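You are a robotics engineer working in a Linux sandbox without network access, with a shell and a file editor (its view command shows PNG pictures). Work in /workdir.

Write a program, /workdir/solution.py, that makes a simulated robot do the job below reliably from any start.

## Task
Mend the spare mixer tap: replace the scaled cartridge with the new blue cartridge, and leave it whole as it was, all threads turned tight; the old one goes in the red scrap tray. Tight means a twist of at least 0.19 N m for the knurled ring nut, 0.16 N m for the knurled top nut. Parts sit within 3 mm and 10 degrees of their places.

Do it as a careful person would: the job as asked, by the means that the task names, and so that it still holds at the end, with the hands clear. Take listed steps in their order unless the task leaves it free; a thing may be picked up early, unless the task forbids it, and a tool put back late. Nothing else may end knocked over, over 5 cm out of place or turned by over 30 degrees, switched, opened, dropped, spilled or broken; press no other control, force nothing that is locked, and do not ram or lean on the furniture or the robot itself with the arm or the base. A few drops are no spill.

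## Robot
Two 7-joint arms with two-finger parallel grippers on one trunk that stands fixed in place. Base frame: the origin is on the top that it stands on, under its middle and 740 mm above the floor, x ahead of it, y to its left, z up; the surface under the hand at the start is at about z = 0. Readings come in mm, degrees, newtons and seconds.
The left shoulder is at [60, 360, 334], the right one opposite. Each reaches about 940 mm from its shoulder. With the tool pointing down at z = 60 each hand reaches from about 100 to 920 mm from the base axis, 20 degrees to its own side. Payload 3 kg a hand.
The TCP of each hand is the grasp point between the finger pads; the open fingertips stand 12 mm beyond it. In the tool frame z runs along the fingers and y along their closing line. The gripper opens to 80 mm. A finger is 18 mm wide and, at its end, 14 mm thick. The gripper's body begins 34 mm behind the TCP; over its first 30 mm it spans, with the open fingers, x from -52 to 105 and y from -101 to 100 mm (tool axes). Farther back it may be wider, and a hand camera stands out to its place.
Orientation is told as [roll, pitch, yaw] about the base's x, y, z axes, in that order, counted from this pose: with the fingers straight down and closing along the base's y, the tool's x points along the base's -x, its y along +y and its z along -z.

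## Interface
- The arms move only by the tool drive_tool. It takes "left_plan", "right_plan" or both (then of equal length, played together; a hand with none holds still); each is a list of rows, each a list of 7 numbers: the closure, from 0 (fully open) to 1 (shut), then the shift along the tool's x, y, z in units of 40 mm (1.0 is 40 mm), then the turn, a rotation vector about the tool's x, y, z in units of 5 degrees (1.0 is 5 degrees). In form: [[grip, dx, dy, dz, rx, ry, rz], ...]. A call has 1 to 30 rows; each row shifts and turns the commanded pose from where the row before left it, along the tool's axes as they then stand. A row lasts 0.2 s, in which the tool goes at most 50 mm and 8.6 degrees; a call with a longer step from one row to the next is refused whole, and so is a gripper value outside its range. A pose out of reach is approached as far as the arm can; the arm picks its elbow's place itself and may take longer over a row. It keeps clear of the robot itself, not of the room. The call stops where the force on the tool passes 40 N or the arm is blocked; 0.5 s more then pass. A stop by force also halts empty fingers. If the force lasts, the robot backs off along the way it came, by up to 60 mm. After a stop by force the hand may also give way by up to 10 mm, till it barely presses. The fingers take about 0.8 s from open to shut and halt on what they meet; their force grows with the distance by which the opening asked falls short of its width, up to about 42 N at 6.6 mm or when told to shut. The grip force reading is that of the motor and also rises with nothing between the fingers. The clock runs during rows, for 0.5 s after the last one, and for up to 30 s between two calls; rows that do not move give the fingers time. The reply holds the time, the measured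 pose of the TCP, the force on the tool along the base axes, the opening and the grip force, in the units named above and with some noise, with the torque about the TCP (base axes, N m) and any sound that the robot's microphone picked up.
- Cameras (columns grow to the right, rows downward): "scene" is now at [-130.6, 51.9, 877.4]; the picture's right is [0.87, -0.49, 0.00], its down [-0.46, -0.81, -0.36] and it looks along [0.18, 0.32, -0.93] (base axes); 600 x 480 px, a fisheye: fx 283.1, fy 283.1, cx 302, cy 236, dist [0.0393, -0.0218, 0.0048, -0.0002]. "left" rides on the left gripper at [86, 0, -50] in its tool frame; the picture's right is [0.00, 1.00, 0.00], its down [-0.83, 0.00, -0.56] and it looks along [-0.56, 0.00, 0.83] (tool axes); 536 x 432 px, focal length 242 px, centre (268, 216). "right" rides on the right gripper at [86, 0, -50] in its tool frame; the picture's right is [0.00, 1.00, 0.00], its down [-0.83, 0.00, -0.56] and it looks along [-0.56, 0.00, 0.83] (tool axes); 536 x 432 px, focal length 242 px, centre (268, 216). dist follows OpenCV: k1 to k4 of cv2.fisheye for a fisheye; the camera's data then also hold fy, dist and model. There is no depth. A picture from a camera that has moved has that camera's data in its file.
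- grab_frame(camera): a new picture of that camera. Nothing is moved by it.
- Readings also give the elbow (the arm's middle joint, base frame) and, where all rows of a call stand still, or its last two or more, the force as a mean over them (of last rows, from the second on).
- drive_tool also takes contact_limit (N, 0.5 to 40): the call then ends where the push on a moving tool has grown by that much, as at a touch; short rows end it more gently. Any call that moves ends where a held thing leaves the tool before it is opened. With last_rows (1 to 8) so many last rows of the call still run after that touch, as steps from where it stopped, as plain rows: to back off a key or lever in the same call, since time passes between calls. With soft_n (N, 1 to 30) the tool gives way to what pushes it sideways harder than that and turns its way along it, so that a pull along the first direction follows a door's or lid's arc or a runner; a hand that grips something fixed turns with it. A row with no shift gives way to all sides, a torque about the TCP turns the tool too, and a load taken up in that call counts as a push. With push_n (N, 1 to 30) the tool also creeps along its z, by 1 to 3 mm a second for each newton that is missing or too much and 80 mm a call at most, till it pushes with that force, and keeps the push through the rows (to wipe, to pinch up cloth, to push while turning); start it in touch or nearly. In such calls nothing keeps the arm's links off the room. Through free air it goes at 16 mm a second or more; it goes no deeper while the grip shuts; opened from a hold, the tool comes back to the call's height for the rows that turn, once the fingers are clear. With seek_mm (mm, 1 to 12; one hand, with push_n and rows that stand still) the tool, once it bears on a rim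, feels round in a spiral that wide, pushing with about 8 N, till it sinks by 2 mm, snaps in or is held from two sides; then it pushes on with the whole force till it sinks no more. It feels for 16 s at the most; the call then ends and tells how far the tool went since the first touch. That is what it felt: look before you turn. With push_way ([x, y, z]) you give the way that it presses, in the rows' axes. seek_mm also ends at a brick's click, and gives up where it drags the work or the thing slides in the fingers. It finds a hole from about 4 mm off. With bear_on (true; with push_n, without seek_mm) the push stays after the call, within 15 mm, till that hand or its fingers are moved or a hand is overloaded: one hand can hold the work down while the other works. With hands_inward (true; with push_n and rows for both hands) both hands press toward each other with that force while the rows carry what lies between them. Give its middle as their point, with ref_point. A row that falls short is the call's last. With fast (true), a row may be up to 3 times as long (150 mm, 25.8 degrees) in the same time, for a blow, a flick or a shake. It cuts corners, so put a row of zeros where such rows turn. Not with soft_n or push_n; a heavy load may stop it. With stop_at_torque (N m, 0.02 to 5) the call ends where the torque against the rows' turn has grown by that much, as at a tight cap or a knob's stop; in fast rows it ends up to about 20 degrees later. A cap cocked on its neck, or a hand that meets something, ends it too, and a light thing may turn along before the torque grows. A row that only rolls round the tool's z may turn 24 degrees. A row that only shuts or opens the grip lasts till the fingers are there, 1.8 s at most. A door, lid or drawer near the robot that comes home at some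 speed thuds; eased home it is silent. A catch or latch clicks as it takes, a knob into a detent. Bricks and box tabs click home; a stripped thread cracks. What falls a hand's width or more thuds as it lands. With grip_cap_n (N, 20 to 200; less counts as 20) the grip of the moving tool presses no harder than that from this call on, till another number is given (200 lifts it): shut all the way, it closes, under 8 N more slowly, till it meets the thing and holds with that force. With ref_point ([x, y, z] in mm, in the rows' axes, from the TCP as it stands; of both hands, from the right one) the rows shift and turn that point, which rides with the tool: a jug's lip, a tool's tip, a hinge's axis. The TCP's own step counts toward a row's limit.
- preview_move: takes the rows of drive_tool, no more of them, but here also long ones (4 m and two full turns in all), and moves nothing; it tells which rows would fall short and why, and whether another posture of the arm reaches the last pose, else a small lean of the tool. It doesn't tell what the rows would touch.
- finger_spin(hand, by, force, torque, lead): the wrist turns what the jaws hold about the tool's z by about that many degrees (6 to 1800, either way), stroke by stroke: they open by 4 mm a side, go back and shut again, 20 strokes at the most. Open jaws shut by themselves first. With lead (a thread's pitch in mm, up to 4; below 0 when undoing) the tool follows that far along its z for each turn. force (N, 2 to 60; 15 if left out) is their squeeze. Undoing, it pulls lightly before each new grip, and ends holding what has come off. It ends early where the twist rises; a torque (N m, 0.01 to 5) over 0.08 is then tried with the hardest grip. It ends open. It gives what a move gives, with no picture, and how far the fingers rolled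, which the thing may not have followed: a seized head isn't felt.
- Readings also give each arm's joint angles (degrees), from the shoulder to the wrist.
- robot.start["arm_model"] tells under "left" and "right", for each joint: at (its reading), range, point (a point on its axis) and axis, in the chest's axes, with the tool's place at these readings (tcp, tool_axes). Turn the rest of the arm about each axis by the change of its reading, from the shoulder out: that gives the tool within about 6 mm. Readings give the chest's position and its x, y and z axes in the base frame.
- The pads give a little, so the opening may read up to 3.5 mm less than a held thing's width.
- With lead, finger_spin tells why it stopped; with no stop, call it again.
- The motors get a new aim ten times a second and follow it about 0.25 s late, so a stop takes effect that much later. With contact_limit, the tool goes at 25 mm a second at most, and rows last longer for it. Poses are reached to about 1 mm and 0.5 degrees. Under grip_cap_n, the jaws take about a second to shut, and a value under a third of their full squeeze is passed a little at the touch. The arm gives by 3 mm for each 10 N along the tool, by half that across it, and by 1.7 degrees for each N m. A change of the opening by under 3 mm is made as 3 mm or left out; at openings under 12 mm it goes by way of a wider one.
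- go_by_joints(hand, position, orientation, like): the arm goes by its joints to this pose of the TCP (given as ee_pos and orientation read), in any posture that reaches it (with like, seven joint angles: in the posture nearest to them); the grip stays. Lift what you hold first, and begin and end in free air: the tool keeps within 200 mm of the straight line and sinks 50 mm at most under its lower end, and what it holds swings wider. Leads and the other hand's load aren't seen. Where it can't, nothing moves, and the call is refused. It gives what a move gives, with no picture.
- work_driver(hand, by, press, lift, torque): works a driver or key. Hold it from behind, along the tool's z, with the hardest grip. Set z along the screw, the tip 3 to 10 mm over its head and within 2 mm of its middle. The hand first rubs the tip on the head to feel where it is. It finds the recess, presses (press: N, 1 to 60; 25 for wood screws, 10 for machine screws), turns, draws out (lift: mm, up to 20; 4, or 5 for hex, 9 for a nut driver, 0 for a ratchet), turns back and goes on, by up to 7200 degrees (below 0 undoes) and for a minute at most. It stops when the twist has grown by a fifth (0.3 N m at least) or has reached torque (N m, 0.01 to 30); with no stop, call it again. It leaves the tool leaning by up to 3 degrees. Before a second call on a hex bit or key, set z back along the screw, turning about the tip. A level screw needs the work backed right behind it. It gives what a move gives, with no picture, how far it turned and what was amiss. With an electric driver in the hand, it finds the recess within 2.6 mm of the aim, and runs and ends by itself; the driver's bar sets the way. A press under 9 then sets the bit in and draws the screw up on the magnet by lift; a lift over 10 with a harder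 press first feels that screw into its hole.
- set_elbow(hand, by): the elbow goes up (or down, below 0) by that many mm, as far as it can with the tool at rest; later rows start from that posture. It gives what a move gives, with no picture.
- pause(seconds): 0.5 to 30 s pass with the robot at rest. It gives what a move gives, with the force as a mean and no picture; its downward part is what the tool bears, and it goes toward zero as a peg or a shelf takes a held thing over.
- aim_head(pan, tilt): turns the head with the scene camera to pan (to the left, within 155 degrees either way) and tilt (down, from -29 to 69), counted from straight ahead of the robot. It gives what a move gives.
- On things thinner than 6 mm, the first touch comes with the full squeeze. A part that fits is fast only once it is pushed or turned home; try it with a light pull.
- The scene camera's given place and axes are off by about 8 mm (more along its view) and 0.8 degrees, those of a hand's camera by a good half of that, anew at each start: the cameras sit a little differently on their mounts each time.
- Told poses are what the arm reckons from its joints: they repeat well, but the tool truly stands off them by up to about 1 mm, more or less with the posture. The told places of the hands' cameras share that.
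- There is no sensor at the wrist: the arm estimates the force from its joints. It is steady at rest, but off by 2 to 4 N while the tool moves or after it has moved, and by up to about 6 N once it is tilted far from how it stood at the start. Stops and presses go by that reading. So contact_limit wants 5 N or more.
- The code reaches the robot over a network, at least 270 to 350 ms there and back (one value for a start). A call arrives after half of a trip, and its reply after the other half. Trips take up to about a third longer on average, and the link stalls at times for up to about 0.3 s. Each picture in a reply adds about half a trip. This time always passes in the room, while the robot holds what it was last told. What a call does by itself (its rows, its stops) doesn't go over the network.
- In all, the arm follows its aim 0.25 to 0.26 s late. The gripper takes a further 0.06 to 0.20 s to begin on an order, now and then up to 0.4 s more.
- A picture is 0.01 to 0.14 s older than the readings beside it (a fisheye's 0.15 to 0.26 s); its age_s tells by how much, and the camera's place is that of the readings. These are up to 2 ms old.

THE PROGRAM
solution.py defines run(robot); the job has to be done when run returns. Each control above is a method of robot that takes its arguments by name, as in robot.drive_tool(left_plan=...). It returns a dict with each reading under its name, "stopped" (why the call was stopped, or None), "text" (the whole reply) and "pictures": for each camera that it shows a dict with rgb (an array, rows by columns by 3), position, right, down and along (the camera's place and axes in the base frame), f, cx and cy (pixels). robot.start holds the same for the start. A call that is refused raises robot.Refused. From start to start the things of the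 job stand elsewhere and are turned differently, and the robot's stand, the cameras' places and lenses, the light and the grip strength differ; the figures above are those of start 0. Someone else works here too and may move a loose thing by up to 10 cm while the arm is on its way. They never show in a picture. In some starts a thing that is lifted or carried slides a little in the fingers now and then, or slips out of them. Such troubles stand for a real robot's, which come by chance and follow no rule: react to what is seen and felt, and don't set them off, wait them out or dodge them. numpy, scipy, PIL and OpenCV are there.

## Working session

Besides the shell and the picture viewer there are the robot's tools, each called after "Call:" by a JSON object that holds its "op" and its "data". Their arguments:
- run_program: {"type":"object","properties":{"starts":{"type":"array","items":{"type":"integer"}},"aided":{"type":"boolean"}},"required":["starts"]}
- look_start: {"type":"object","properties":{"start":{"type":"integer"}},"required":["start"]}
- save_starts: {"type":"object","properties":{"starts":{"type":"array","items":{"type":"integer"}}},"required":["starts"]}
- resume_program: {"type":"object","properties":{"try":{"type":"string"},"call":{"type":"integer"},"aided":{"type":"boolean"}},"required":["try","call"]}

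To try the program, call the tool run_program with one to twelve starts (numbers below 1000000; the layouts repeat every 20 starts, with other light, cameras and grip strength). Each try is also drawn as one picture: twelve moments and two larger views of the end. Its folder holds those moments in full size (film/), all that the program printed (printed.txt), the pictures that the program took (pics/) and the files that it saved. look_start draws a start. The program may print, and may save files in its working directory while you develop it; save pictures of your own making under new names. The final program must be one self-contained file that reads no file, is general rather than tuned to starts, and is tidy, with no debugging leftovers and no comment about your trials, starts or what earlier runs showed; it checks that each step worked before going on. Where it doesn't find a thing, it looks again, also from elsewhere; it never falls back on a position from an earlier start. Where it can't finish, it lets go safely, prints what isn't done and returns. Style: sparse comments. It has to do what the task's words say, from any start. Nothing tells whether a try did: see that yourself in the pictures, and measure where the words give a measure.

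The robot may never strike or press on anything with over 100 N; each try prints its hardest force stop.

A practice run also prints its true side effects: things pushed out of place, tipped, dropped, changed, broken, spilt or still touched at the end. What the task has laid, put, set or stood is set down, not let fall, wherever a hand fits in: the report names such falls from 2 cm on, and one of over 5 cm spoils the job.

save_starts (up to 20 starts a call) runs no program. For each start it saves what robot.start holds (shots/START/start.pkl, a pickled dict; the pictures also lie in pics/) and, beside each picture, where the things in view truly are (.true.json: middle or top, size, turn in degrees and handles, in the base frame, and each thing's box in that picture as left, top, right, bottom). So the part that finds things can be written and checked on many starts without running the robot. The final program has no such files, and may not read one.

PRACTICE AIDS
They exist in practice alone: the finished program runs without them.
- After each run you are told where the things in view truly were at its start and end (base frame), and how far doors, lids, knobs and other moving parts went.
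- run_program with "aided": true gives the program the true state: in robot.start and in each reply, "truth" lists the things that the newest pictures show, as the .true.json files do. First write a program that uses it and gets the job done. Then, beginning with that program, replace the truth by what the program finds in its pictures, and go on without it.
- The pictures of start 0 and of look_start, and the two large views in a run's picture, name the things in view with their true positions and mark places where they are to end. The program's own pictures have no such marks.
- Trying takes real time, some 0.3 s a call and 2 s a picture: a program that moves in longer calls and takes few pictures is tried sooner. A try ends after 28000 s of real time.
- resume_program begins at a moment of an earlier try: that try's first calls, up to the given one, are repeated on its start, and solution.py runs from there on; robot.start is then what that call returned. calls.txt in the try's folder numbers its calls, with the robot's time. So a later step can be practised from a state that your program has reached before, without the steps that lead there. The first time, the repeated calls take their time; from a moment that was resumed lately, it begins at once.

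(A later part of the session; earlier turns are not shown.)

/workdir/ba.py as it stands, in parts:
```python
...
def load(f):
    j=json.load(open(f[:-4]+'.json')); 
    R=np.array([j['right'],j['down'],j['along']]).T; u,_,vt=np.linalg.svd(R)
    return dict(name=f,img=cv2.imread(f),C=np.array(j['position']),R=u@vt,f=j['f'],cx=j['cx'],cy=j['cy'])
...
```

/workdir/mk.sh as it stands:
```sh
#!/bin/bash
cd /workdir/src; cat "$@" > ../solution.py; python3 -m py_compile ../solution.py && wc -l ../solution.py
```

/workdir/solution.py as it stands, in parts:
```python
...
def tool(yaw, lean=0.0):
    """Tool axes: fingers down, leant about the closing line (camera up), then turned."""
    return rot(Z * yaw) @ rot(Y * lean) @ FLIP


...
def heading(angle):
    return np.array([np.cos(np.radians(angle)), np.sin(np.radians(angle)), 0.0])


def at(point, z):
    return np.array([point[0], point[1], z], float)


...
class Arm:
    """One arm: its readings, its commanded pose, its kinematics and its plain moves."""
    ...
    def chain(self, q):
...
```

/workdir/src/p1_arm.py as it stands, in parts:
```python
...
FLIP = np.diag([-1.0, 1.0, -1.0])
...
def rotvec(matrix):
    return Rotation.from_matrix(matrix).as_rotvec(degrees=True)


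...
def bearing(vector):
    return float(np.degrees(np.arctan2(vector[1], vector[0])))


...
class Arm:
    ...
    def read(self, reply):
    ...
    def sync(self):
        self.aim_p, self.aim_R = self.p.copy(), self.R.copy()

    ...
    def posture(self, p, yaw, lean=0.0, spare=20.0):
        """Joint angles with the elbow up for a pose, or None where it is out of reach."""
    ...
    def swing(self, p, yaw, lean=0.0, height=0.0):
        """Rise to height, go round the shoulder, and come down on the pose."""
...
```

Call:
{"op": "run_program", "data": {"starts": [0,2,3,7,8,13], "aided": true}}

```text
start 0: the program ran to its end; ended at 42 s after 29 calls; force stops 1, the hardest at 40 N; side effects: none; picture: runs/015_start0/film.png
truly, at the start (base frame, mm): blue cartridge middle [309.0, 180.0, 36.0], turned 177.0 degrees; loose chrome lever middle [232.0, 35.0, 125.0], turned -90.0 degrees; chrome dome middle [232.0, -5.0, 103.0], turned -90.0 degrees; knurled top nut middle [232.0, -5.0, 141.0], turned -90.0 degrees; mend scrap top [88.0, 142.0, 4.0], turned 17.0 degrees; vent tube middle [412.0, -143.0, 51.0], turned 90.0 degrees; vent tube middle [412.0, -205.0, 51.0], turned 90.0 degrees; vent tube middle [412.0, -267.0, 51.0], turned 90.0 degrees; tap leaflet middle [520.0, 120.0, 133.0], turned -94.0 degrees; vent stand middle [412.0, -205.0, 23.0], turned -90.0 degrees; pan support middle [297.0, 550.0, 22.0], turned -70.0 degrees; green baby bottle middle [307.0, -150.0, 55.0], turned -70.0 degrees; yellow baby bottle middle [307.0, -233.0, 55.0], turned -50.0 degrees; baby bottle leaflet middle [581.0, -455.0, 133.0], turned -90.0 degrees
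truly, at the end (base frame, mm): blue cartridge middle [309.0, 180.0, 36.0], turned 177.0 degrees; loose chrome lever middle [232.0, 35.0, 125.0], turned -90.0 degrees; chrome dome middle [232.0, -5.0, 103.0], turned -90.0 degrees; knurled top nut middle [232.0, -5.0, 141.0], turned -90.0 degrees; mend scrap top [88.0, 142.0, 4.0], turned 17.0 degrees; green baby bottle middle [307.0, -150.0, 55.0], turned -70.0 degrees; yellow hood middle [197.0, -143.0, 23.0], turned 90.0 degrees; vent tube middle [412.0, -143.0, 51.0], turned 90.0 degrees; red scrap tray middle [88.0, 142.0, 13.0], turned 17.0 degrees; yellow baby bottle middle [307.0, -233.0, 55.0], turned -50.0 degrees; vent tube middle [412.0, -205.0, 51.0], turned 90.0 degrees; pink collar middle [197.0, -221.0, 10.0], turned 90.0 degrees; tap leaflet middle [520.0, 120.0, 133.0], turned -94.0 degrees; vent stand middle [412.0, -205.0, 23.0], turned -90.0 degrees; vent tube middle [412.0, -267.0, 51.0], turned 90.0 degrees; teat middle [197.0, -299.0, 19.0], turned 90.0 degrees
sured one the right wrist leant on something, up to 63 N | hardest press of base, trunk or arm so far: 31 N | stopped in row 6 (right hand): the force on the tool passed its limit at 40 N (the readings are from
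st True t=5.6 l [427.5  -8.6 399.4] [0.2, 30.1, -44.9] q [ 24  15  24  88  -4 108   4]  the right wrist leant on something, up to 33 N | hardest press of base, trunk or arm so far: 33 N
st True t=9.5 l [572.9 269.2 399.9] [0.0, 29.9, -10.0] q [  4  14   7  88  -1 108   1]  the right wrist leant on something, up to 20 N | hardest press of base, trunk or arm so far: 33 N
st True t=12.9 l [511.2 619.5 400.6] [-0.2, 30.0, 29.9] q [-19  14 -12  88   2 108  -2]  the right wrist leant on something, up to 16 N | hardest press of base, trunk or arm so far: 33 N
st True t=17.0 l [239.1 849.3 400.7] [0.2, 30.1, 70.2] q [-43  16 -31  88   6 109  -5]  the right wrist leant on something, up to 18 N | hardest press of base, trunk or arm so far: 33 N
st False t=21.1 r [ 571.6 -262.3  402.1] [0.2, 20.5, 4.3] q [12  6 -2 97  2 97  5] stopped in row 3 (right hand): the arm was blocked; the commanded pose is now the measured one the right wrist leant on something, up to 26 N | hardest press of base, trunk or arm so far: 33 N | stopped in row 3 (right hand): the arm was blocked; the commanded pose is now the measured one
st True t=24.9 r [359.7  66.1 399.8] [-0.2, 30.0, 54.9] q [ 37  15  21  88  -4 108   3]  hardest press of base, trunk or arm so far: 33 N
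st True t=27.7 r [169.2 150.5 400. ] [0.0, 29.8, 77.7] q [ 51  16  32  88  -6 108   6]  hardest press of base, trunk or arm so far: 33 N
ring True t=31.6 r [233.6  -4.1 229.9] [0.0, 0.1, -21.2] q [ 34 -20  31 154  15  44  74]  hardest press of base, trunk or arm so far: 33 N
ring True t=34.2 r [232.4  -3.8 229.9] [0.1, 0.2, 64.2] q [ 47 -18  18 154   8  44  -6]  hardest press of base, trunk or arm so far: 33 N
ring True t=36.8 r [233.   -3.9 230.2] [0.1, 0.2, 154.1] q [ 59 -17   6 154   2  43 -92]  hardest press of base, trunk or arm so far: 33 N
ring True t=39.3 r [232.6  -3.8 230. ] [0.2, -0.1, -115.8] q [  73  -17   -9  154   -4   43 -177]  hardest press of base, trunk or arm so far: 33 N
elbow t=41.0 r [232.7  -3.8 230. ] [0.2, -0.1, -116.2] q [  73  -17   -9  154   -4   44 -177]  right hand out of reach, approached as far as the arm can: row 1 | hardest press of base, trunk or arm so far: 33 N
dict_keys(['stopped', 'text', 'every row is in reach', 'truth', 'pictures']) every row is in reach
every row is in reach

start 2: the program ran to its end; ended at 38 s after 29 calls; force stops 0; side effects: none; picture: runs/015_start2/film.png
truly, at the start (base frame, mm): loose chrome lever middle [282.0, 385.0, 125.0], turned -90.0 degrees; chrome dome middle [282.0, 345.0, 103.0], turned -90.0 degrees; knurled top nut middle [282.0, 345.0, 141.0], turned -90.0 degrees; mend scrap top [282.0, 585.0, 4.0], turned -90.0 degrees; vent tube middle [462.0, 83.0, 51.0], turned 90.0 degrees; vent tube middle [462.0, 145.0, 51.0], turned 90.0 degrees; vent tube middle [462.0, 207.0, 51.0], turned 90.0 degrees; vent stand middle [462.0, 145.0, 23.0], turned -90.0 degrees; baby bottle leaflet middle [631.0, -105.0, 133.0], turned -90.0 degrees; yellow baby bottle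 middle [357.0, 117.0, 55.0], turned -50.0 degrees; tap leaflet middle [628.0, 493.0, 133.0], turned -90.0 degrees; green baby bottle middle [357.0, 200.0, 55.0], turned -70.0 degrees; red scrap tray middle [282.0, 585.0, 13.0], turned -90.0 degrees
truly, at the end (base frame, mm): blue cartridge middle [161.0, 576.0, 36.0], turned 18.0 degrees; loose chrome lever middle [282.0, 385.0, 125.0], turned -90.0 degrees; chrome dome middle [282.0, 345.0, 103.0], turned -90.0 degrees; knurled top nut middle [282.0, 345.0, 141.0], turned -90.0 degrees; mend scrap top [282.0, 585.0, 4.0], turned -90.0 degrees; yellow hood middle [247.0, 207.0, 23.0], turned 90.0 degrees; green baby bottle middle [357.0, 200.0, 55.0], turned -70.0 degrees; pink collar middle [247.0, 129.0, 10.0], turned 90.0 degrees; yellow baby bottle middle [357.0, 117.0, 55.0], turned -50.0 degrees; teat middle [247.0, 51.0, 19.0], turned 90.0 degrees; vent tube middle [462.0, 207.0, 51.0], turned 90.0 degrees; vent tube middle [462.0, 145.0, 51.0], turned 90.0 degrees; vent tube middle [462.0, 83.0, 51.0], turned 90.0 degrees; green hood middle [247.0, -27.0, 23.0], turned 90.0 degrees; pan support middle [347.0, 900.0, 22.0], turned -70.0 degrees; coffee pot ring middle [172.0, 910.0, 6.0], turned 90.0 degrees
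st True t=3.3 r [ 577.9 -314.9  400.1] [-0.1, 29.9, 4.8] q [ 11  14  -7  88   1 108  -1]  
st True t=7.8 l [426.7  -9.1 400. ] [0.4, 30.1, -45.1] q [ 14  16  36  88  -7 109   6]  
st True t=10.9 l [571.8 269.8 400.2] [0.0, 29.9, -9.8] q [ -6  14  19  88  -3 108   3]  
st True t=14.2 l [510.9 619.7 400.1] [-0.2, 30.0, 29.9] q [-32  14   2  88   0 108   0]  
st True t=17.5 l [238.1 848.9 400.4] [-0.3, 30.2, 69.6] q [-54  14 -18  88   3 108  -3]  
st True t=22.6 r [ 510.7 -100.8  399.8] [-0.2, 30.0, 29.8] q [ 25  14   5  88  -1 108   1]  
st True t=25.1 r [357.7  65.6 400. ] [-0.3, 30.0, 54.8] q [ 40  14  18  88  -3 108   3]  
st True t=28.4 r [168.6 148.8 399.5] [-0.1, 30.1, 77.8] q [ 53  15  29  88  -5 108   5]  
ring False t=30.3 r [186.7 187.1 368. ] [0.1, 24.4, 60.9] q [52 19 27 88 -1 98 19]  right hand out of reach, approached as far as the arm can: row 3 (row 3: the arm would meet the other arm; short by 18.0 mm and 6.0 degrees)
ring False t=32.0 r [186.7 187.  368.1] [0.1, 24.3, 61.0] q [52 19 27 88 -1 98 18]  right hand out of reach, approached as far as the arm can: row 2 (row 2: the arm would meet the other arm; short by 46.0 mm and 5.0 degrees)
ring False t=33.7 r [186.8 187.  368.1] [0.1, 24.3, 61.0] q [52 19 27 88 -1 98 18]  right hand out of reach, approached as far as the arm can: row 2 (row 2: the arm would meet the other arm; short by 16.0 mm and 7.0 degrees)
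ring False t=36.0 r [198.6 210.  348.2] [-0.3, 21.2, 88.2] q [ 56  22  26  86 -12  95  -4]  right hand out of reach, approached as far as the arm can: row 5 (row 5: the arm would meet the other arm; short by 4.0 mm and 3.0 degrees)
elbow t=37.6 r [198.5 209.9 348.3] [-0.3, 21.1, 88.0] q [ 56  22  26  86 -12  95  -4]  right hand out of reach, approached as far as the arm can: row 1
dict_keys(['stopped', 'text', 'right hand would fall short', 'truth', 'pictures']) right hand would fall short: row 1, 2, 3, 4 (row 1: the arm would meet the other arm; short by 93.0 mm and 0.0 degrees; another posture of the arm reaches the last pose)
right hand would fall short: row 1, 2, 3 (row 1: the arm would meet the other arm; short by 72.0 mm and 0.0 degrees; no clear posture reaches the last pose from here)

start 3: the program ran to its end; ended at 42 s after 29 calls; force stops 0; side effects: none; picture: runs/015_start3/film.png
truly, at the start (base frame, mm): blue cartridge middle [389.0, -26.0, 36.0], turned -111.0 degrees; loose chrome lever middle [282.0, 85.0, 125.0], turned -90.0 degrees; chrome dome middle [282.0, 45.0, 103.0], turned -90.0 degrees; knurled top nut middle [282.0, 45.0, 141.0], turned -90.0 degrees; mend scrap top [282.0, 285.0, 4.0], turned -90.0 degrees; vent tube middle [462.0, -93.0, 51.0], turned 90.0 degrees; vent tube middle [462.0, -155.0, 51.0], turned 90.0 degrees; vent tube middle [462.0, -217.0, 51.0], turned 90.0 degrees; vent stand middle [462.0, -155.0, 23.0], turned -90.0 degrees; green baby bottle middle [357.0, -100.0, 55.0], turned -70.0 degrees; yellow baby bottle middle [357.0, -183.0, 55.0], turned -50.0 degrees; tap leaflet middle [559.0, 237.0, 133.0], turned -83.0 degrees; red scrap tray middle [282.0, 285.0, 13.0], turned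 -90.0 degrees; yellow hood middle [247.0, -93.0, 23.0], turned 90.0 degrees
truly, at the end (base frame, mm): blue cartridge middle [389.0, -26.0, 36.0], turned -111.0 degrees; loose chrome lever middle [282.0, 85.0, 125.0], turned -90.0 degrees; chrome dome middle [282.0, 45.0, 103.0], turned -90.0 degrees; knurled top nut middle [282.0, 45.0, 141.0], turned -90.0 degrees; mend scrap top [282.0, 285.0, 4.0], turned -90.0 degrees; yellow hood middle [247.0, -93.0, 23.0], turned 90.0 degrees; green baby bottle middle [357.0, -100.0, 55.0], turned -70.0 degrees; vent tube middle [462.0, -93.0, 51.0], turned 90.0 degrees; yellow baby bottle middle [357.0, -183.0, 55.0], turned -50.0 degrees; pink collar middle [247.0, -171.0, 10.0], turned 90.0 degrees; vent tube middle [462.0, -155.0, 51.0], turned 90.0 degrees; red scrap tray middle [282.0, 285.0, 13.0], turned -90.0 degrees; vent stand middle [462.0, -155.0, 23.0], turned -90.0 degrees; vent tube middle [462.0, -217.0, 51.0], turned 90.0 degrees; tap leaflet middle [559.0, 237.0, 133.0], turned -83.0 degrees; teat middle [247.0, -249.0, 19.0], turned 90.0 degrees
st True t=2.4 r [ 577.8 -315.4  400. ] [0.4, 29.9, 5.2] q [ 12  14  -8  88   2 108  -1]  
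st True t=5.8 l [427.5  -7.7 400.2] [0.2, 30.1, -44.9] q [ 28  14  20  88  -3 108   3]  
st True t=9.0 l [572.1 270.8 400.6] [-0.3, 29.7, -9.9] q [  7  13   3  88   0 108   0]  
st True t=13.2 l [511.3 620.1 400. ] [-0.1, 29.7, 29.9] q [-16  14 -16  88   3 108  -3]  
st True t=17.4 l [238.9 849.2 401.1] [0.1, 30.0, 70.0] q [-40  16 -35  88   6 109  -6]  
st True t=22.2 r [ 510.2 -100.   399.8] [-0.1, 29.9, 30.0] q [ 26  14   5  88  -1 108   1]  
st True t=24.9 r [357.6  66.7 399.8] [0.1, 29.7, 55.0] q [ 40  14  17  89  -3 108   3]  
st True t=27.6 r [167.5 149.3 400.4] [-0.1, 29.8, 77.8] q [ 53  15  29  88  -5 108   5]  
ring True t=31.8 r [281.9  45.6 230.5] [0.1, 0.2, -23.8] q [ 38  -7  23 142   4  44  82]  
ring True t=34.4 r [281.5  45.3 230.1] [0.1, -0.2, 61.6] q [ 43  -6  18 142   3  44  -3]  
ring True t=37.0 r [281.3  45.8 229.9] [-0.2, 0.2, 151.6] q [ 48  -6  14 142   2  44 -92]  
ring True t=39.6 r [281.8  45.7 229.8] [0.0, 0.1, -118.5] q [  52   -6   10  142    1   44 -181]  
elbow t=41.2 r [281.8  45.7 229.8] [0.1, 0.0, -118.9] q [  52   -6   10  142    1   44 -181]  right hand out of reach, approached as far as the arm can: row 1
dict_keys(['stopped', 'text', 'every row is in reach', 'truth', 'pictures']) every row is in reach
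every row is in reach

start 7: the program ran to its end; ended at 37 s after 29 calls; force stops 0; side effects: none; picture: runs/015_start7/film.png
truly, at the start (base frame, mm): blue cartridge middle [384.0, 281.0, 36.0], turned 162.0 degrees; loose chrome lever middle [282.0, 385.0, 125.0], turned -90.0 degrees; chrome dome middle [282.0, 345.0, 103.0], turned -90.0 degrees; knurled top nut middle [282.0, 345.0, 141.0], turned -90.0 degrees; vent tube middle [462.0, 83.0, 51.0], turned 90.0 degrees; vent tube middle [462.0, 145.0, 51.0], turned 90.0 degrees; tap leaflet middle [560.0, 505.0, 133.0], turned -81.0 degrees; vent tube middle [462.0, 207.0, 51.0], turned 90.0 degrees; yellow baby bottle middle [357.0, 117.0, 55.0], turned -50.0 degrees; vent stand middle [462.0, 145.0, 23.0], turned -90.0 degrees; baby bottle leaflet middle [631.0, -105.0, 133.0], turned -90.0 degrees; green baby bottle middle [357.0, 200.0, 55.0], turned -70.0 degrees; red scrap tray middle [208.0, 570.0, 13.0], turned 87.0 degrees; bottle holder middle [357.0, -105.0, 16.0], turned -90.0 degrees
truly, at the end (base frame, mm): blue cartridge middle [384.0, 281.0, 36.0], turned 162.0 degrees; loose chrome lever middle [282.0, 385.0, 125.0], turned -90.0 degrees; chrome dome middle [282.0, 345.0, 103.0], turned -90.0 degrees; knurled top nut middle [282.0, 345.0, 141.0], turned -90.0 degrees; mend scrap top [208.0, 570.0, 4.0], turned 87.0 degrees; yellow hood middle [247.0, 207.0, 23.0], turned 90.0 degrees; green baby bottle middle [357.0, 200.0, 55.0], turned -70.0 degrees; pink collar middle [247.0, 129.0, 10.0], turned 90.0 degrees; yellow baby bottle middle [357.0, 117.0, 55.0], turned -50.0 degrees; teat middle [247.0, 51.0, 19.0], turned 90.0 degrees; vent tube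 middle [462.0, 207.0, 51.0], turned 90.0 degrees; vent tube middle [462.0, 145.0, 51.0], turned 90.0 degrees; green hood middle [247.0, -27.0, 23.0], turned 90.0 degrees; vent tube middle [462.0, 83.0, 51.0], turned 90.0 degrees; pan support middle [347.0, 900.0, 22.0], turned -70.0 degrees; coffee pot ring middle [172.0, 910.0, 6.0], turned 90.0 degrees
st True t=2.9 r [ 577.8 -315.1  399.9] [0.2, 29.8, 4.9] q [ 14  14 -10  89   2 108  -2]  
st True t=7.3 l [426.8  -7.7 400.3] [0.4, 30.0, -45.0] q [ 14  16  37  88  -7 108   6]  
st True t=11.2 l [572.7 268.4 399.6] [0.0, 30.1, -10.1] q [ -6  14  19  88  -3 108   3]  
st True t=14.4 l [511.6 620.1 400.3] [-0.3, 29.9, 29.8] q [-32  14   2  88   0 108   0]  
st True t=18.5 l [239.2 849.3 400.3] [0.0, 29.7, 69.9] q [-54  14 -18  88   3 108  -3]  
st True t=22.9 r [510.  -99.7 399.5] [0.1, 29.8, 30.0] q [ 28  13   3  89   0 108   0]  
st True t=25.3 r [357.9  66.5 399.4] [-0.3, 29.9, 55.0] q [ 42  14  15  88  -3 108   2]  
st True t=27.8 r [167.4 149.  400.2] [0.1, 29.8, 78.1] q [ 55  15  27  88  -4 108   4]  
ring False t=29.6 r [185.5 187.2 368.1] [-0.1, 24.4, 61.2] q [57 18 21 88  1 98 17]  right hand out of reach, approached as far as the arm can: row 3 (row 3: the arm would meet the other arm; short by 18.0 mm and 6.0 degrees)
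ring False t=31.3 r [185.4 187.1 368.2] [0.0, 24.3, 61.2] q [57 18 21 88  1 98 17]  right hand out of reach, approached as far as the arm can: row 2 (row 2: the arm would meet the other arm; short by 46.0 mm and 5.0 degrees)
ring False t=32.7 r [186.3 187.2 367.2] [0.0, 24.4, 61.2] q [57 18 21 88  1 98 17]  right hand out of reach, approached as far as the arm can: row 1 (row 1: the arm would meet the other arm; short by 15.0 mm and 7.0 degrees)
ring False t=34.8 r [197.6 209.7 348.8] [0.2, 21.2, 87.3] q [ 58  22  24  86 -10  95  -4]  right hand out of reach, approached as far as the arm can: row 4 (row 4: the arm would meet the other arm; short by 6.0 mm and 5.0 degrees)
elbow t=36.4 r [197.6 209.5 348.9] [0.2, 21.2, 87.2] q [ 58  22  24  86 -10  95  -4]  right hand out of reach, approached as far as the arm can: row 1
dict_keys(['stopped', 'text', 'right hand would fall short', 'truth', 'pictures']) right hand would fall short: row 1, 2, 3, 4 (row 1: the arm would meet the other arm; short by 94.0 mm and 0.0 degrees; another posture of the arm reaches the last pose)
right hand would fall short: row 1, 2, 3 (row 1: the arm would meet the other arm; short by 73.0 mm and 0.0 degrees; no clear posture reaches the last pose from here)

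start 8: the program ran to its end; ended at 41 s after 29 calls; force stops 1, the hardest at 40 N; side effects: none; picture: runs/015_start8/film.png
truly, at the start (base frame, mm): blue cartridge middle [103.0, 178.0, 36.0], turned -69.0 degrees; loose chrome lever middle [232.0, 85.0, 125.0], turned -90.0 degrees; chrome dome middle [232.0, 45.0, 103.0], turned -90.0 degrees; knurled top nut middle [232.0, 45.0, 141.0], turned -90.0 degrees; mend scrap top [232.0, 285.0, 4.0], turned -90.0 degrees; tap leaflet middle [472.0, 177.0, 133.0], turned -103.0 degrees; vent tube middle [412.0, -93.0, 51.0], turned 90.0 degrees; pan support middle [297.0, 600.0, 22.0], turned -70.0 degrees; vent tube middle [412.0, -155.0, 51.0], turned 90.0 degrees; red scrap tray middle [232.0, 285.0, 13.0], turned -90.0 degrees
truly, at the end (base frame, mm): blue cartridge middle [103.0, 178.0, 36.0], turned -69.0 degrees; loose chrome lever middle [232.0, 85.0, 125.0], turned -90.0 degrees; chrome dome middle [232.0, 45.0, 103.0], turned -90.0 degrees; knurled top nut middle [232.0, 45.0, 141.0], turned -90.0 degrees; mend scrap top [232.0, 285.0, 4.0], turned -90.0 degrees; yellow hood middle [197.0, -93.0, 23.0], turned 90.0 degrees; green baby bottle middle [307.0, -100.0, 55.0], turned -70.0 degrees; vent tube middle [412.0, -93.0, 51.0], turned 90.0 degrees; yellow baby bottle middle [307.0, -183.0, 55.0], turned -50.0 degrees; tap leaflet middle [472.0, 177.0, 133.0], turned -103.0 degrees; vent tube middle [412.0, -155.0, 51.0], turned 90.0 degrees; pink collar middle [197.0, -171.0, 10.0], turned 90.0 degrees; red scrap tray middle [232.0, 285.0, 13.0], turned -90.0 degrees; vent stand middle [412.0, -155.0, 23.0], turned -90.0 degrees; vent tube middle [412.0, -217.0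, 51.0], turned 90.0 degrees; teat middle [197.0, -249.0, 19.0], turned 90.0 degrees
st False t=2.6 r [ 599.9 -179.7  399. ] [0.1, 18.9, 3.6] q [20 14 -4 87  5 97 12] stopped in row 10 (right hand): the force on the tool passed its limit at 40 N (the readings are from after the stop); the commanded pose is now the measured one the right wrist leant on something, up to 25 N | stopped in row 10 (right hand): the force on the tool passed its limit at 40 N (the readings are from after the stop); the commanded pose is now the me
st False t=6.5 l [451.5  40.6 400.5] [0.0, 26.8, -40.5] q [ 10  10  32  95  -4 103   2]  left hand out of reach, approached as far as the arm can: row 13 (row 13: the arm would meet the other arm; short by 12.0 mm and 1.0 degrees) | the right wrist leant on something, up to 4 N
st True t=9.3 l [572.5 269.8 399.4] [0.0, 30.4, -9.9] q [ -5  15  17  88  -3 109   3]  
st True t=13.4 l [513.2 619.2 401.3] [0.2, 30.0, 29.8] q [-27  14  -3  87   0 108   0]  
st False t=17.6 l [240.2 849.9 403. ] [0.5, 29.9, 70.2] q [-53  15 -19  87   3 109  -3]  
st True t=22.1 r [ 510.4 -100.2  399.8] [0.2, 30.5, 30.1] q [ 26  14   4  88  -1 109   0]  
st True t=24.7 r [358.6  66.6 400.3] [0.2, 30.2, 55.0] q [ 41  14  16  88  -3 108   3]  
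st True t=27.3 r [168.7 150.5 400.9] [0.2, 30.5, 78.1] q [ 54  16  28  87  -5 109   5]  
ring True t=31.2 r [231.4  45.9 230.6] [-0.3, 0.2, -18.2] q [ 41 -11  27 146   7  44  80]  
ring True t=33.8 r [231.2  46.2 231.1] [0.3, 0.3, 67.4] q [ 48 -10  19 146   5  44  -4]  
ring True t=36.3 r [231.1  46.  230.8] [0.4, -0.2, 157.2] q [ 56 -10  12 146   3  44 -92]  
ring True t=38.9 r [231.6  45.8 230.9] [-0.1, -0.1, -112.7] q [  67  -10    0  146    0   44 -180]  
elbow t=40.5 r [231.4  45.8 230.9] [-0.1, -0.1, -113.0] q [  67  -10    0  146    0   44 -180]  right hand out of reach, approached as far as the arm can: row 1
dict_keys(['stopped', 'text', 'every row is in reach', 'truth', 'pictures']) every row is in reach
every row is in reach

start 13: the program ran to its end; ended at 40 s after 29 calls; force stops 0; side effects: none; picture: runs/015_start13/film.png
truly, at the start (base frame, mm): loose chrome lever middle [282.0, 385.0, 125.0], turned -90.0 degrees; chrome dome middle [282.0, 345.0, 103.0], turned -90.0 degrees; knurled top nut middle [282.0, 345.0, 141.0], turned -90.0 degrees; mend scrap top [282.0, 585.0, 4.0], turned -90.0 degrees; vent tube middle [462.0, 83.0, 51.0], turned 90.0 degrees; tap leaflet middle [512.0, 494.0, 133.0], turned -75.0 degrees; baby bottle leaflet middle [631.0, -105.0, 133.0], turned -90.0 degrees; vent tube middle [462.0, 145.0, 51.0], turned 90.0 degrees; vent tube middle [462.0, 207.0, 51.0], turned 90.0 degrees; vent stand middle [462.0, 145.0, 23.0], turned -90.0 degrees; yellow baby bottle middle [357.0, 117.0, 55.0], turned -50.0 degrees; red scrap tray middle [282.0, 585.0, 13.0], turned -90.0 degrees; green baby bottle middle [357.0, 200.0, 55.0], turned -70.0 degrees; bottle holder middle [357.0, -105.0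, 16.0], turned -90.0 degrees
truly, at the end (base frame, mm): blue cartridge middle [124.0, 561.0, 36.0], turned -54.0 degrees; loose chrome lever middle [282.0, 385.0, 125.0], turned -90.0 degrees; chrome dome middle [282.0, 345.0, 103.0], turned -90.0 degrees; knurled top nut middle [282.0, 345.0, 141.0], turned -90.0 degrees; mend scrap top [282.0, 585.0, 4.0], turned -90.0 degrees; yellow hood middle [247.0, 207.0, 23.0], turned 90.0 degrees; green baby bottle middle [357.0, 200.0, 55.0], turned -70.0 degrees; pink collar middle [247.0, 129.0, 10.0], turned 90.0 degrees; yellow baby bottle middle [357.0, 117.0, 55.0], turned -50.0 degrees; teat middle [247.0, 51.0, 19.0], turned 90.0 degrees; vent tube middle [462.0, 207.0, 51.0], turned 90.0 degrees; vent tube middle [462.0, 145.0, 51.0], turned 90.0 degrees; vent tube middle [462.0, 83.0, 51.0], turned 90.0 degrees; green hood middle [247.0, -27.0, 23.0], turned 90.0 degrees; pan support middle [347.0, 900.0, 22.0], turned -70.0 degrees; coffee pot ring middle [172.0, 910.0, 6.0], turned 90.0 degrees
st True t=2.9 r [ 577.7 -314.9  400.5] [0.0, 29.9, 4.9] q [ 13  14  -9  88   1 108  -1]  
st True t=7.5 l [427.9  -7.5 400.4] [0.1, 30.2, -44.8] q [ 14  16  37  88  -7 109   6]  
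st True t=11.6 l [572.8 270.1 400.1] [0.2, 30.1, -9.9] q [ -6  14  19  88  -3 108   3]  
st True t=15.2 l [511.4 620.1 400.8] [-0.1, 29.7, 30.1] q [-32  14   2  88   0 108   0]  
st True t=19.3 l [238.9 849.1 400.6] [-0.2, 30.0, 69.7] q [-54  14 -18  88   3 108  -3]  
st True t=24.1 r [509.9 -99.6 400. ] [-0.3, 30.0, 29.9] q [ 27  14   4  88  -1 108   1]  
st True t=26.8 r [357.5  66.1 400.3] [-0.1, 29.8, 55.1] q [ 41  14  17  88  -3 108   3]  
st True t=29.4 r [167.6 148.3 399.9] [0.0, 30.1, 78.0] q [ 54  15  28  88  -5 108   5]  
ring False t=31.4 r [186.4 186.3 368.5] [-0.1, 24.2, 60.9] q [53 18 26 88  0 98 18]  right hand out of reach, approached as far as the arm can: row 3 (row 3: the arm would meet the other arm; short by 18.0 mm and 6.0 degrees)
ring False t=33.2 r [186.3 186.3 368.8] [-0.1, 24.1, 61.0] q [53 18 26 88  0 98 18]  right hand out of reach, approached as far as the arm can: row 2 (row 2: the arm would meet the other arm; short by 46.0 mm and 5.0 degrees)
ring False t=35.0 r [186.1 188.6 366.6] [-0.1, 24.2, 62.0] q [56 18 23 88  0 98 17]  right hand out of reach, approached as far as the arm can: row 2 (row 2: the arm would meet the other arm; short by 14.0 mm and 7.0 degrees)
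ring False t=37.5 r [198.3 210.3 348.5] [0.3, 20.6, 87.8] q [ 57  21  25  87 -11  94  -4]  right hand out of reach, approached as far as the arm can: row 5 (row 5: the arm would meet the other arm; short by 6.0 mm and 5.0 degrees)
elbow t=39.2 r [198.3 210.2 348.5] [0.3, 20.5, 87.7] q [ 57  21  25  87 -11  94  -4]  right hand out of reach, approached as far as the arm can: row 1
dict_keys(['stopped', 'text', 'right hand would fall short', 'truth', 'pictures']) right hand would fall short: row 1, 2, 3, 4 (row 1: the arm would meet the other arm; short by 92.0 mm and 0.0 degrees; another posture of the arm reaches the last pose)
right hand would fall short: row 1, 2, 3 (row 1: the arm would meet the other arm; short by 72.0 mm and 0.0 degrees; no clear posture reaches the last pose from here)
```

```bash
cd /workdir; ls runs | tail -7
```

```text
014_start1
015_start0
015_start13
015_start2
015_start3
015_start7
015_start8
```

```bash
cd /workdir && ls runs/015_start2/film
python3 - <<'E'
import sys,pickle,time; sys.path.insert(0,'/workdir')
from solution import *
class Rb: start=pickle.load(open('/workdir/shots/2/start.pkl','rb'))
A=Arm(Rb,'left')
def ik(p,yaw,q,fix):
    goal=tool(yaw); free=[i for i in range(7) if i!=fix]; q=np.array(q,float)
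    for _ in range(100):
        tcp,R,axes,points=A.chain(q)
        error=np.r_[(p-tcp)/300,cv2.Rodrigues(goal@R.T)[0].ravel()]
        if np.abs(error).max()<1e-3: return q
        J=np.c_[np.cross(axes,tcp-points)/300,axes][free].T
        q[free]+=np.clip(np.degrees(np.linalg.solve(J.T@J+1e-3*np.eye(6),J.T@error)),-10,10)
for z in (50,112,200):
  for q5 in (60,90,120,150):
    q=ik(at(A.shoulder+heading(0)*222,z),0,[0,0,0,160,q5,0,0],4); print(z,q5,None if q is None else q.round())
E
```

```text
00_0s.png
01_8s.png
02_8s.png
03_14s.png
04_19s.png
05_20s.png
06_20s.png
07_25s.png
08_30s.png
09_36s.png
10_36s.png
11_38s.png
50 60 [-33.   6.  51. 179.  60.  -5. -42.]
50 90 [ 81.  11. -55. 174.  90.   9. -63.]
50 120 [ -26.   14.   43.  164.  120.  -11. -104.]
50 150 [ -12.   14.   22.  158.  150.  -11. -141.]
112 60 [-29. -34.  55. 184.  60.  32. -34.]
112 90 [-46. -77.  90. 181.  90.  77. -46.]
112 120 [  99.  -29.  -84.  165.  120.  -34. -108.]
112 150 [ 102.  -11.  -92.  159.  150.  -23. -142.]
200 60 [-41. -81.  60. 180.  60.  82. -41.]
200 90 [ 103. -198.  254.  175.   90.  163.  -60.]
200 120 [  91.  -59.  -67.  164.  120.  -66. -104.]
200 150 [  65.  -25.  -52.  158.  150.  -43. -141.]
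```

View /workdir/runs/015_start2/film.png

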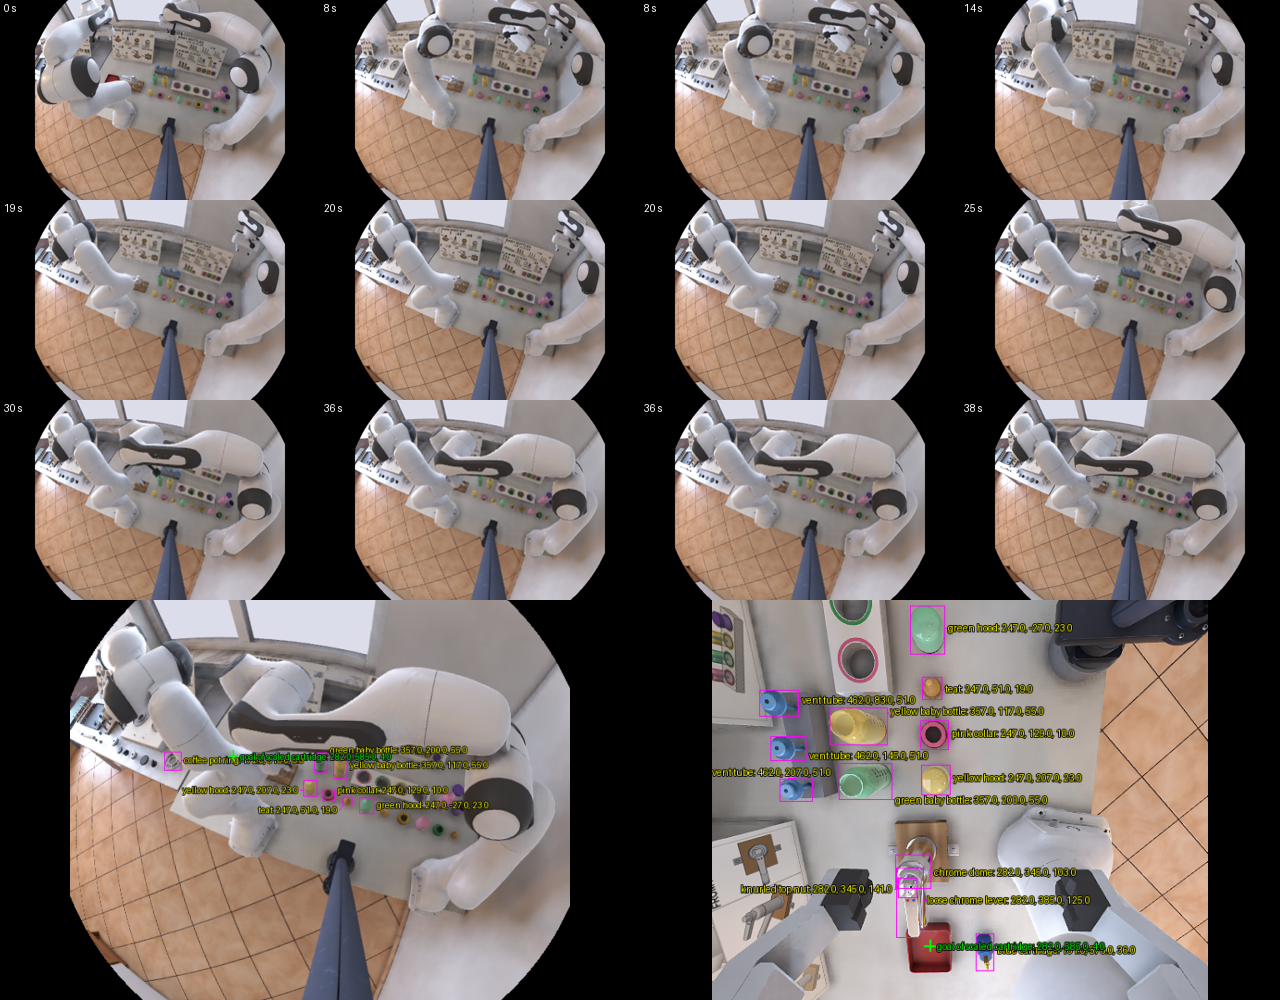

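```bash
cd /workdir && cat > src/dev0.py <<'E'
import time, pickle
def log(A, tag=''):
    r=A.reply
    ex=' | '.join(l for l in r['text'].split('\n') if not l.startswith(('left_','right_','chest','head','clock','left joints','right joints','stops so')))
    print(tag, 't=%.1f'%r['clock'], A.side[0], A.p, r[A.side+'_orientation'], 'q', np.round(A.q).astype(int), r['stopped'] or '', ex[:160])
def truth(r, name):
    for t in r['truth']:
        if name in t['name']: return t
E
cat > src/x2.py <<'E'
def gbj(A,q):
    p,R,_,_=A.chain(np.array(q,float)); o=Rotation.from_matrix(R@FLIP).as_euler('xyz',degrees=True)
    A.read(A.robot.go_by_joints(hand=A.side,position=p.tolist(),orientation=o.tolist(),like=list(map(float,q)))); A.sync()
def run(robot):
    L,R=Arm(robot,'left'),Arm(robot,'right')
    tap=np.array([282,345,0.]); az=bearing(tap-R.shoulder)
    R.swing([380,200,300],az,0,380); log(R)
    def pv(tag,poses):
        rows=R.rows(poses,100)
        rows=[[float(v) for v in r] for r in rows]
        r=robot.preview_move(right_plan=rows[:30]); print('   ',tag,len(rows),r['text'][-150:])
    for q in ([-70,0,0,120,0,60,0],[-90,0,0,120,0,60,0],[-120,0,40,120,0,60,0],[-150,0,70,120,0,60,0],[-120,20,30,100,0,60,0],[-100,25,0,90,0,65,0]):
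        try: gbj(L,q)
        except robot.Refused as e: print('refused',e); continue
        log(L)
        for z in (200,112):
            pv('z%d +'%z,[(at(tap,230),tool(az)),(at(tap,z),tool(az)),(at(tap,z),tool(az-95))])
            pv('z%d -'%z,[(at(tap,230),tool(az)),(at(tap,z),tool(az)),(at(tap,z),tool(az+95)),(at(tap,z),tool(az+185))])
        pv('high',[(at(tap,330),tool(az)),(at(tap,330),tool(az+95)),(at(tap,330),tool(az+185))])
        pv('base',[(at([170,150],200),tool(az)),(at([170,150],20),tool(az)),(at([170,150],20),tool(az+95)),(at([170,150],20),tool(az+185))])
    for xy in ((103,178),(126,199),(162,236),(164,231),(199,222),(88,142),(140,72)):
        for tw in (0,-90):
            pv('%s %d'%(xy,tw),[(at([170,100],250),tool(az-tw)),(at(xy,200),tool(az-tw)),(at(xy,49),tool(az-tw))])
E
./mk.sh p1_arm.py dev0.py x2.py
```

```text
207 ../solution.py
```

Call:
{"op": "run_program", "data": {"starts": [2]}}

```text
start 2: the program ran to its end; ended at 33 s after 57 calls; force stops 0; side effects: none; picture: runs/016_start2/film.png
truly, at the start (base frame, mm): loose chrome lever middle [282.0, 385.0, 125.0], turned -90.0 degrees; chrome dome middle [282.0, 345.0, 103.0], turned -90.0 degrees; knurled top nut middle [282.0, 345.0, 141.0], turned -90.0 degrees; mend scrap top [282.0, 585.0, 4.0], turned -90.0 degrees; vent tube middle [462.0, 83.0, 51.0], turned 90.0 degrees; vent tube middle [462.0, 145.0, 51.0], turned 90.0 degrees; vent tube middle [462.0, 207.0, 51.0], turned 90.0 degrees; vent stand middle [462.0, 145.0, 23.0], turned -90.0 degrees; baby bottle leaflet middle [631.0, -105.0, 133.0], turned -90.0 degrees; yellow baby bottle middle [357.0, 117.0, 55.0], turned -50.0 degrees; tap leaflet middle [628.0, 493.0, 133.0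], turned -90.0 degrees; green baby bottle middle [357.0, 200.0, 55.0], turned -70.0 degrees; red scrap tray middle [282.0, 585.0, 13.0], turned -90.0 degrees
truly, at the end (base frame, mm): blue cartridge middle [161.0, 576.0, 36.0], turned 18.0 degrees; loose chrome lever middle [282.0, 385.0, 125.0], turned -90.0 degrees; chrome dome middle [282.0, 345.0, 103.0], turned -90.0 degrees; knurled top nut middle [282.0, 345.0, 141.0], turned -90.0 degrees; mend scrap top [282.0, 585.0, 4.0], turned -90.0 degrees; vent tube middle [462.0, 207.0, 51.0], turned 90.0 degrees; vent tube middle [462.0, 145.0, 51.0], turned 90.0 degrees; green baby bottle middle [357.0, 200.0, 55.0], turned -70.0 degrees; vent tube middle [462.0, 83.0, 51.0], turned 90.0 degrees; yellow baby bottle middle [357.0, 117.0, 55.0], turned -50.0 degrees; vent stand middle [462.0, 145.0, 23.0], turned -90.0 degrees; yellow hood middle [247.0, 207.0, 23.0], turned 90.0 degrees; pink collar middle [247.0, 129.0, 10.0], turned 90.0 degrees; large burner cap middle [122.0, 1120.0, 5.0], turned 90.0 degrees; teat middle [247.0, 51.0, 19.0], turned 90.0 degrees; green hood middle [247.0, -27.0, 23.0], turned 90.0 degrees
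high 11 .0 mm and 0.0 degrees; no clear posture reaches the last pose from here; it does with the tool turned by [13.0, 8.0, 0.0] degrees about the base axes)
    base 14 every row is in reach
 t=26.2 l [ -57.8 1029.1  291.2] [-0.1, -0.1, 100.0] q [-98  25  -2  90   1  65  -1]  
    z200 + 8  row 2, 3, 4, 5, 6, 7, 8 (row 2: the arm would meet the other arm; short by 40.0 mm and 0.0 degrees; another posture of the arm reaches the last pose)
    z200 - 12 .0 mm and 0.0 degrees; no clear posture reaches the last pose from here; it does with the tool turned by [3.0, 15.0, 0.0] degrees about the base axes)
    z112 + 9 w 2, 3, 4, 5, 6, 7, 8, 9 (row 2: the arm would meet the other arm; short by 40.0 mm and 0.0 degrees; another posture of the arm reaches the last pose)
    z112 - 13 rt: row 2, 3, 4, 5, 6, 7 (row 2: the arm would meet the other arm; short by 40.0 mm and 0.0 degrees; another posture of the arm reaches the last pose)
    high 11 0 mm and 0.0 degrees; no clear posture reaches the last pose from here; it does with the tool turned by [25.0, 16.0, 0.0] degrees about the base axes)
    base 14 every row is in reach
    (103, 178) 0 7 every row is in reach
    (103, 178) -90 15 0 mm and 0.0 degrees; no clear posture reaches the last pose from here; it does with the tool turned by [14.0, -5.0, 0.0] degrees about the base axes)
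    (126, 199) 0 7 every row is in reach
    (126, 199) -90 15 0 mm and 0.0 degrees; no clear posture reaches the last pose from here; it does with the tool turned by [14.0, -5.0, 0.0] degrees about the base axes)
    (162, 236) 0 7 0 mm and 0.0 degrees; no clear posture reaches the last pose from here; it does with the tool turned by [27.0, 14.0, 0.0] degrees about the base axes)
    (162, 236) -90 15 ould fall short: row 13 (row 13: the arm would meet the other arm; short by 17.0 mm and 0.0 degrees; another posture of the arm reaches the last pose)
    (164, 231) 0 7 .0 mm and 0.0 degrees; no clear posture reaches the last pose from here; it does with the tool turned by [9.0, 29.0, 0.0] degrees about the base axes)
    (164, 231) -90 15 would fall short: row 13 (row 13: the arm would meet the other arm; short by 9.0 mm and 0.0 degrees; another posture of the arm reaches the last pose)
    (199, 222) 0 7 every row is in reach
    (199, 222) -90 15 every row is in reach
    (88, 142) 0 7 every row is in reach
    (88, 142) -90 15 every row is in reach
    (140, 72) 0 6 every row is in reach
    (140, 72) -90 14 every row is in reach
```

```bash
cd /workdir && sed 's/the arm would meet the other arm/MEET/; s/another posture of the arm reaches the last pose/ANOTHER/; s/no clear posture reaches the last pose from here/NONE/; s/every row is in reach/OK/; s/it does with the tool turned by//; s/degrees about the base axes//' runs/016_start2/printed.txt | head -38 | cut -c1-130
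```

```text
 t=2.7 r [380.1 199.8 300. ] [0.0, 0.0, 72.4] q [44 19 19 99 -7 63 -8]  
 t=4.9 l [245.3 871.8 322.8] [-0.1, 0.1, 70.1] q [-65   0  -5 120   0  60   0]  
    z200 + 8 .0 mm and 0.0 degrees; NONE;  [6.0, 14.0, 0.0] )
    z200 - 12 .0 mm and 0.0 degrees; NONE;  [3.0, 15.0, 0.0] )
    z112 + 9 0 mm and 0.0 degrees; NONE;  [14.0, -6.0, 0.0] )
    z112 - 13 .0 mm and 0.0 degrees; NONE;  [3.0, 15.0, 0.0] )
    high 11 0 mm and 0.0 degrees; NONE;  [25.0, 16.0, 0.0] )
    base 14 OK
 t=8.5 l [ 59.8 904.6 322. ] [-0.1, 0.1, 89.7] q [-74   0 -16 120   0  60   0]  
    z200 + 8 .0 mm and 0.0 degrees; NONE;  [6.0, 14.0, 0.0] )
    z200 - 12 .0 mm and 0.0 degrees; NONE;  [3.0, 15.0, 0.0] )
    z112 + 9 0 mm and 0.0 degrees; NONE;  [14.0, -6.0, 0.0] )
    z112 - 13 .0 mm and 0.0 degrees; NONE;  [3.0, 15.0, 0.0] )
    high 11 0 mm and 0.0 degrees; NONE;  [25.0, 16.0, 0.0] )
    base 14 OK
 t=13.0 l [155.  896.5 322.9] [0.1, 0.1, 80.1] q [-68   0 -12 120   0  60   0]  
    z200 + 8 .0 mm and 0.0 degrees; NONE;  [6.0, 14.0, 0.0] )
    z200 - 12 .0 mm and 0.0 degrees; NONE;  [3.0, 15.0, 0.0] )
    z112 + 9 0 mm and 0.0 degrees; NONE;  [14.0, -6.0, 0.0] )
    z112 - 13 .0 mm and 0.0 degrees; NONE;  [3.0, 15.0, 0.0] )
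    high 11 0 mm and 0.0 degrees; NONE;  [25.0, 16.0, 0.0] )
    base 14 OK
 t=18.1 l [154.7 896.5 322.8] [0.0, 0.1, 80.2] q [-68   0 -12 120   0  60   0]  
    z200 + 8 .0 mm and 0.0 degrees; NONE;  [6.0, 14.0, 0.0] )
    z200 - 12 .0 mm and 0.0 degrees; NONE;  [3.0, 15.0, 0.0] )
    z112 + 9 0 mm and 0.0 degrees; NONE;  [14.0, -6.0, 0.0] )
    z112 - 13 .0 mm and 0.0 degrees; NONE;  [3.0, 15.0, 0.0] )
    high 11 0 mm and 0.0 degrees; NONE;  [25.0, 16.0, 0.0] )
    base 14 OK
 t=22.5 l [  47.6 1009.2  304.4] [-9.8, -2.3, 92.1] q [-116   19   26  100    2   60   -1]  
    z200 + 8  row 2, 3, 4, 5, 6, 7, 8 (row 2: MEET; short by 16.0 mm and 0.0 degrees; ANOTHER)
    z200 - 12  fall short: row 2, 3, 4 (row 2: MEET; short by 16.0 mm and 0.0 degrees; ANOTHER)
    z112 + 9 uld fall short: row 2, 3 (row 2: MEET; short by 16.0 mm and 0.0 degrees; ANOTHER)
    z112 - 13 uld fall short: row 2, 3 (row 2: MEET; short by 16.0 mm and 0.0 degrees; ANOTHER)
    high 11 .0 mm and 0.0 degrees; NONE;  [13.0, 8.0, 0.0] )
    base 14 OK
 t=26.2 l [ -57.8 1029.1  291.2] [-0.1, -0.1, 100.0] q [-98  25  -2  90   1  65  -1]  
    z200 + 8  row 2, 3, 4, 5, 6, 7, 8 (row 2: MEET; short by 40.0 mm and 0.0 degrees; ANOTHER)
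```

```bash
cd /workdir && cat > src/x2.py <<'E'
import re
def gbj(A,q):
    p,R,_,_=A.chain(np.array(q,float)); o=Rotation.from_matrix(R@FLIP).as_euler('xyz',degrees=True)
    A.read(A.robot.go_by_joints(hand=A.side,position=p.tolist(),orientation=o.tolist(),like=list(map(float,q)))); A.sync()
def run(robot):
    L,R=Arm(robot,'left'),Arm(robot,'right')
    tap=np.array([282,345,0.]); az=bearing(tap-R.shoulder)
    R.swing([360,300,230],az,0,380); gbj(R,R.posture(R.p,az)); log(R)
    def pv(poses):
        p,M,rows=R.aim_p,R.aim_R,[]
        for gp,gR in poses:
            rows.append([0.0,*map(float,M.T@(gp-p)/40),*map(float,rotvec(M.T@gR)/5)]); p,M=gp,gR
        t=robot.preview_move(right_plan=rows)['text']
        bad=[int(v) for v in re.findall(r'\d+',t.split('(')[0])] if 'short' in t else []
        return ''.join('x' if i+1 in bad else '.' for i in range(len(rows)))
    def scan():
        for z in (112,150,175,200,240):
            print('   z',z,pv([(at([360,300],z),tool(az)),(at([360,300],z),tool(az-90))]+[(at(tap,z),tool(az-t)) for t in range(90,-181,-15)]))
    for q in ([-90,0,0,120,0,60,0],[-110,35,0,80,0,65,0],[-125,35,0,80,0,65,0],[-140,35,0,80,0,65,0],[-155,35,0,80,0,65,0],[-140,15,0,100,0,65,0]):
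        try: gbj(L,q)
        except robot.Refused as e: print('refused',e); continue
        log(L); scan()
    robot.aim_head(pan=120,tilt=50); robot.grab_frame(camera='scene')
    for by in (-40,-40):
        R.read(robot.set_elbow(hand='right',by=by)); R.sync(); log(R); scan()
E
./mk.sh p1_arm.py dev0.py x2.py
```

```text
209 ../solution.py
```

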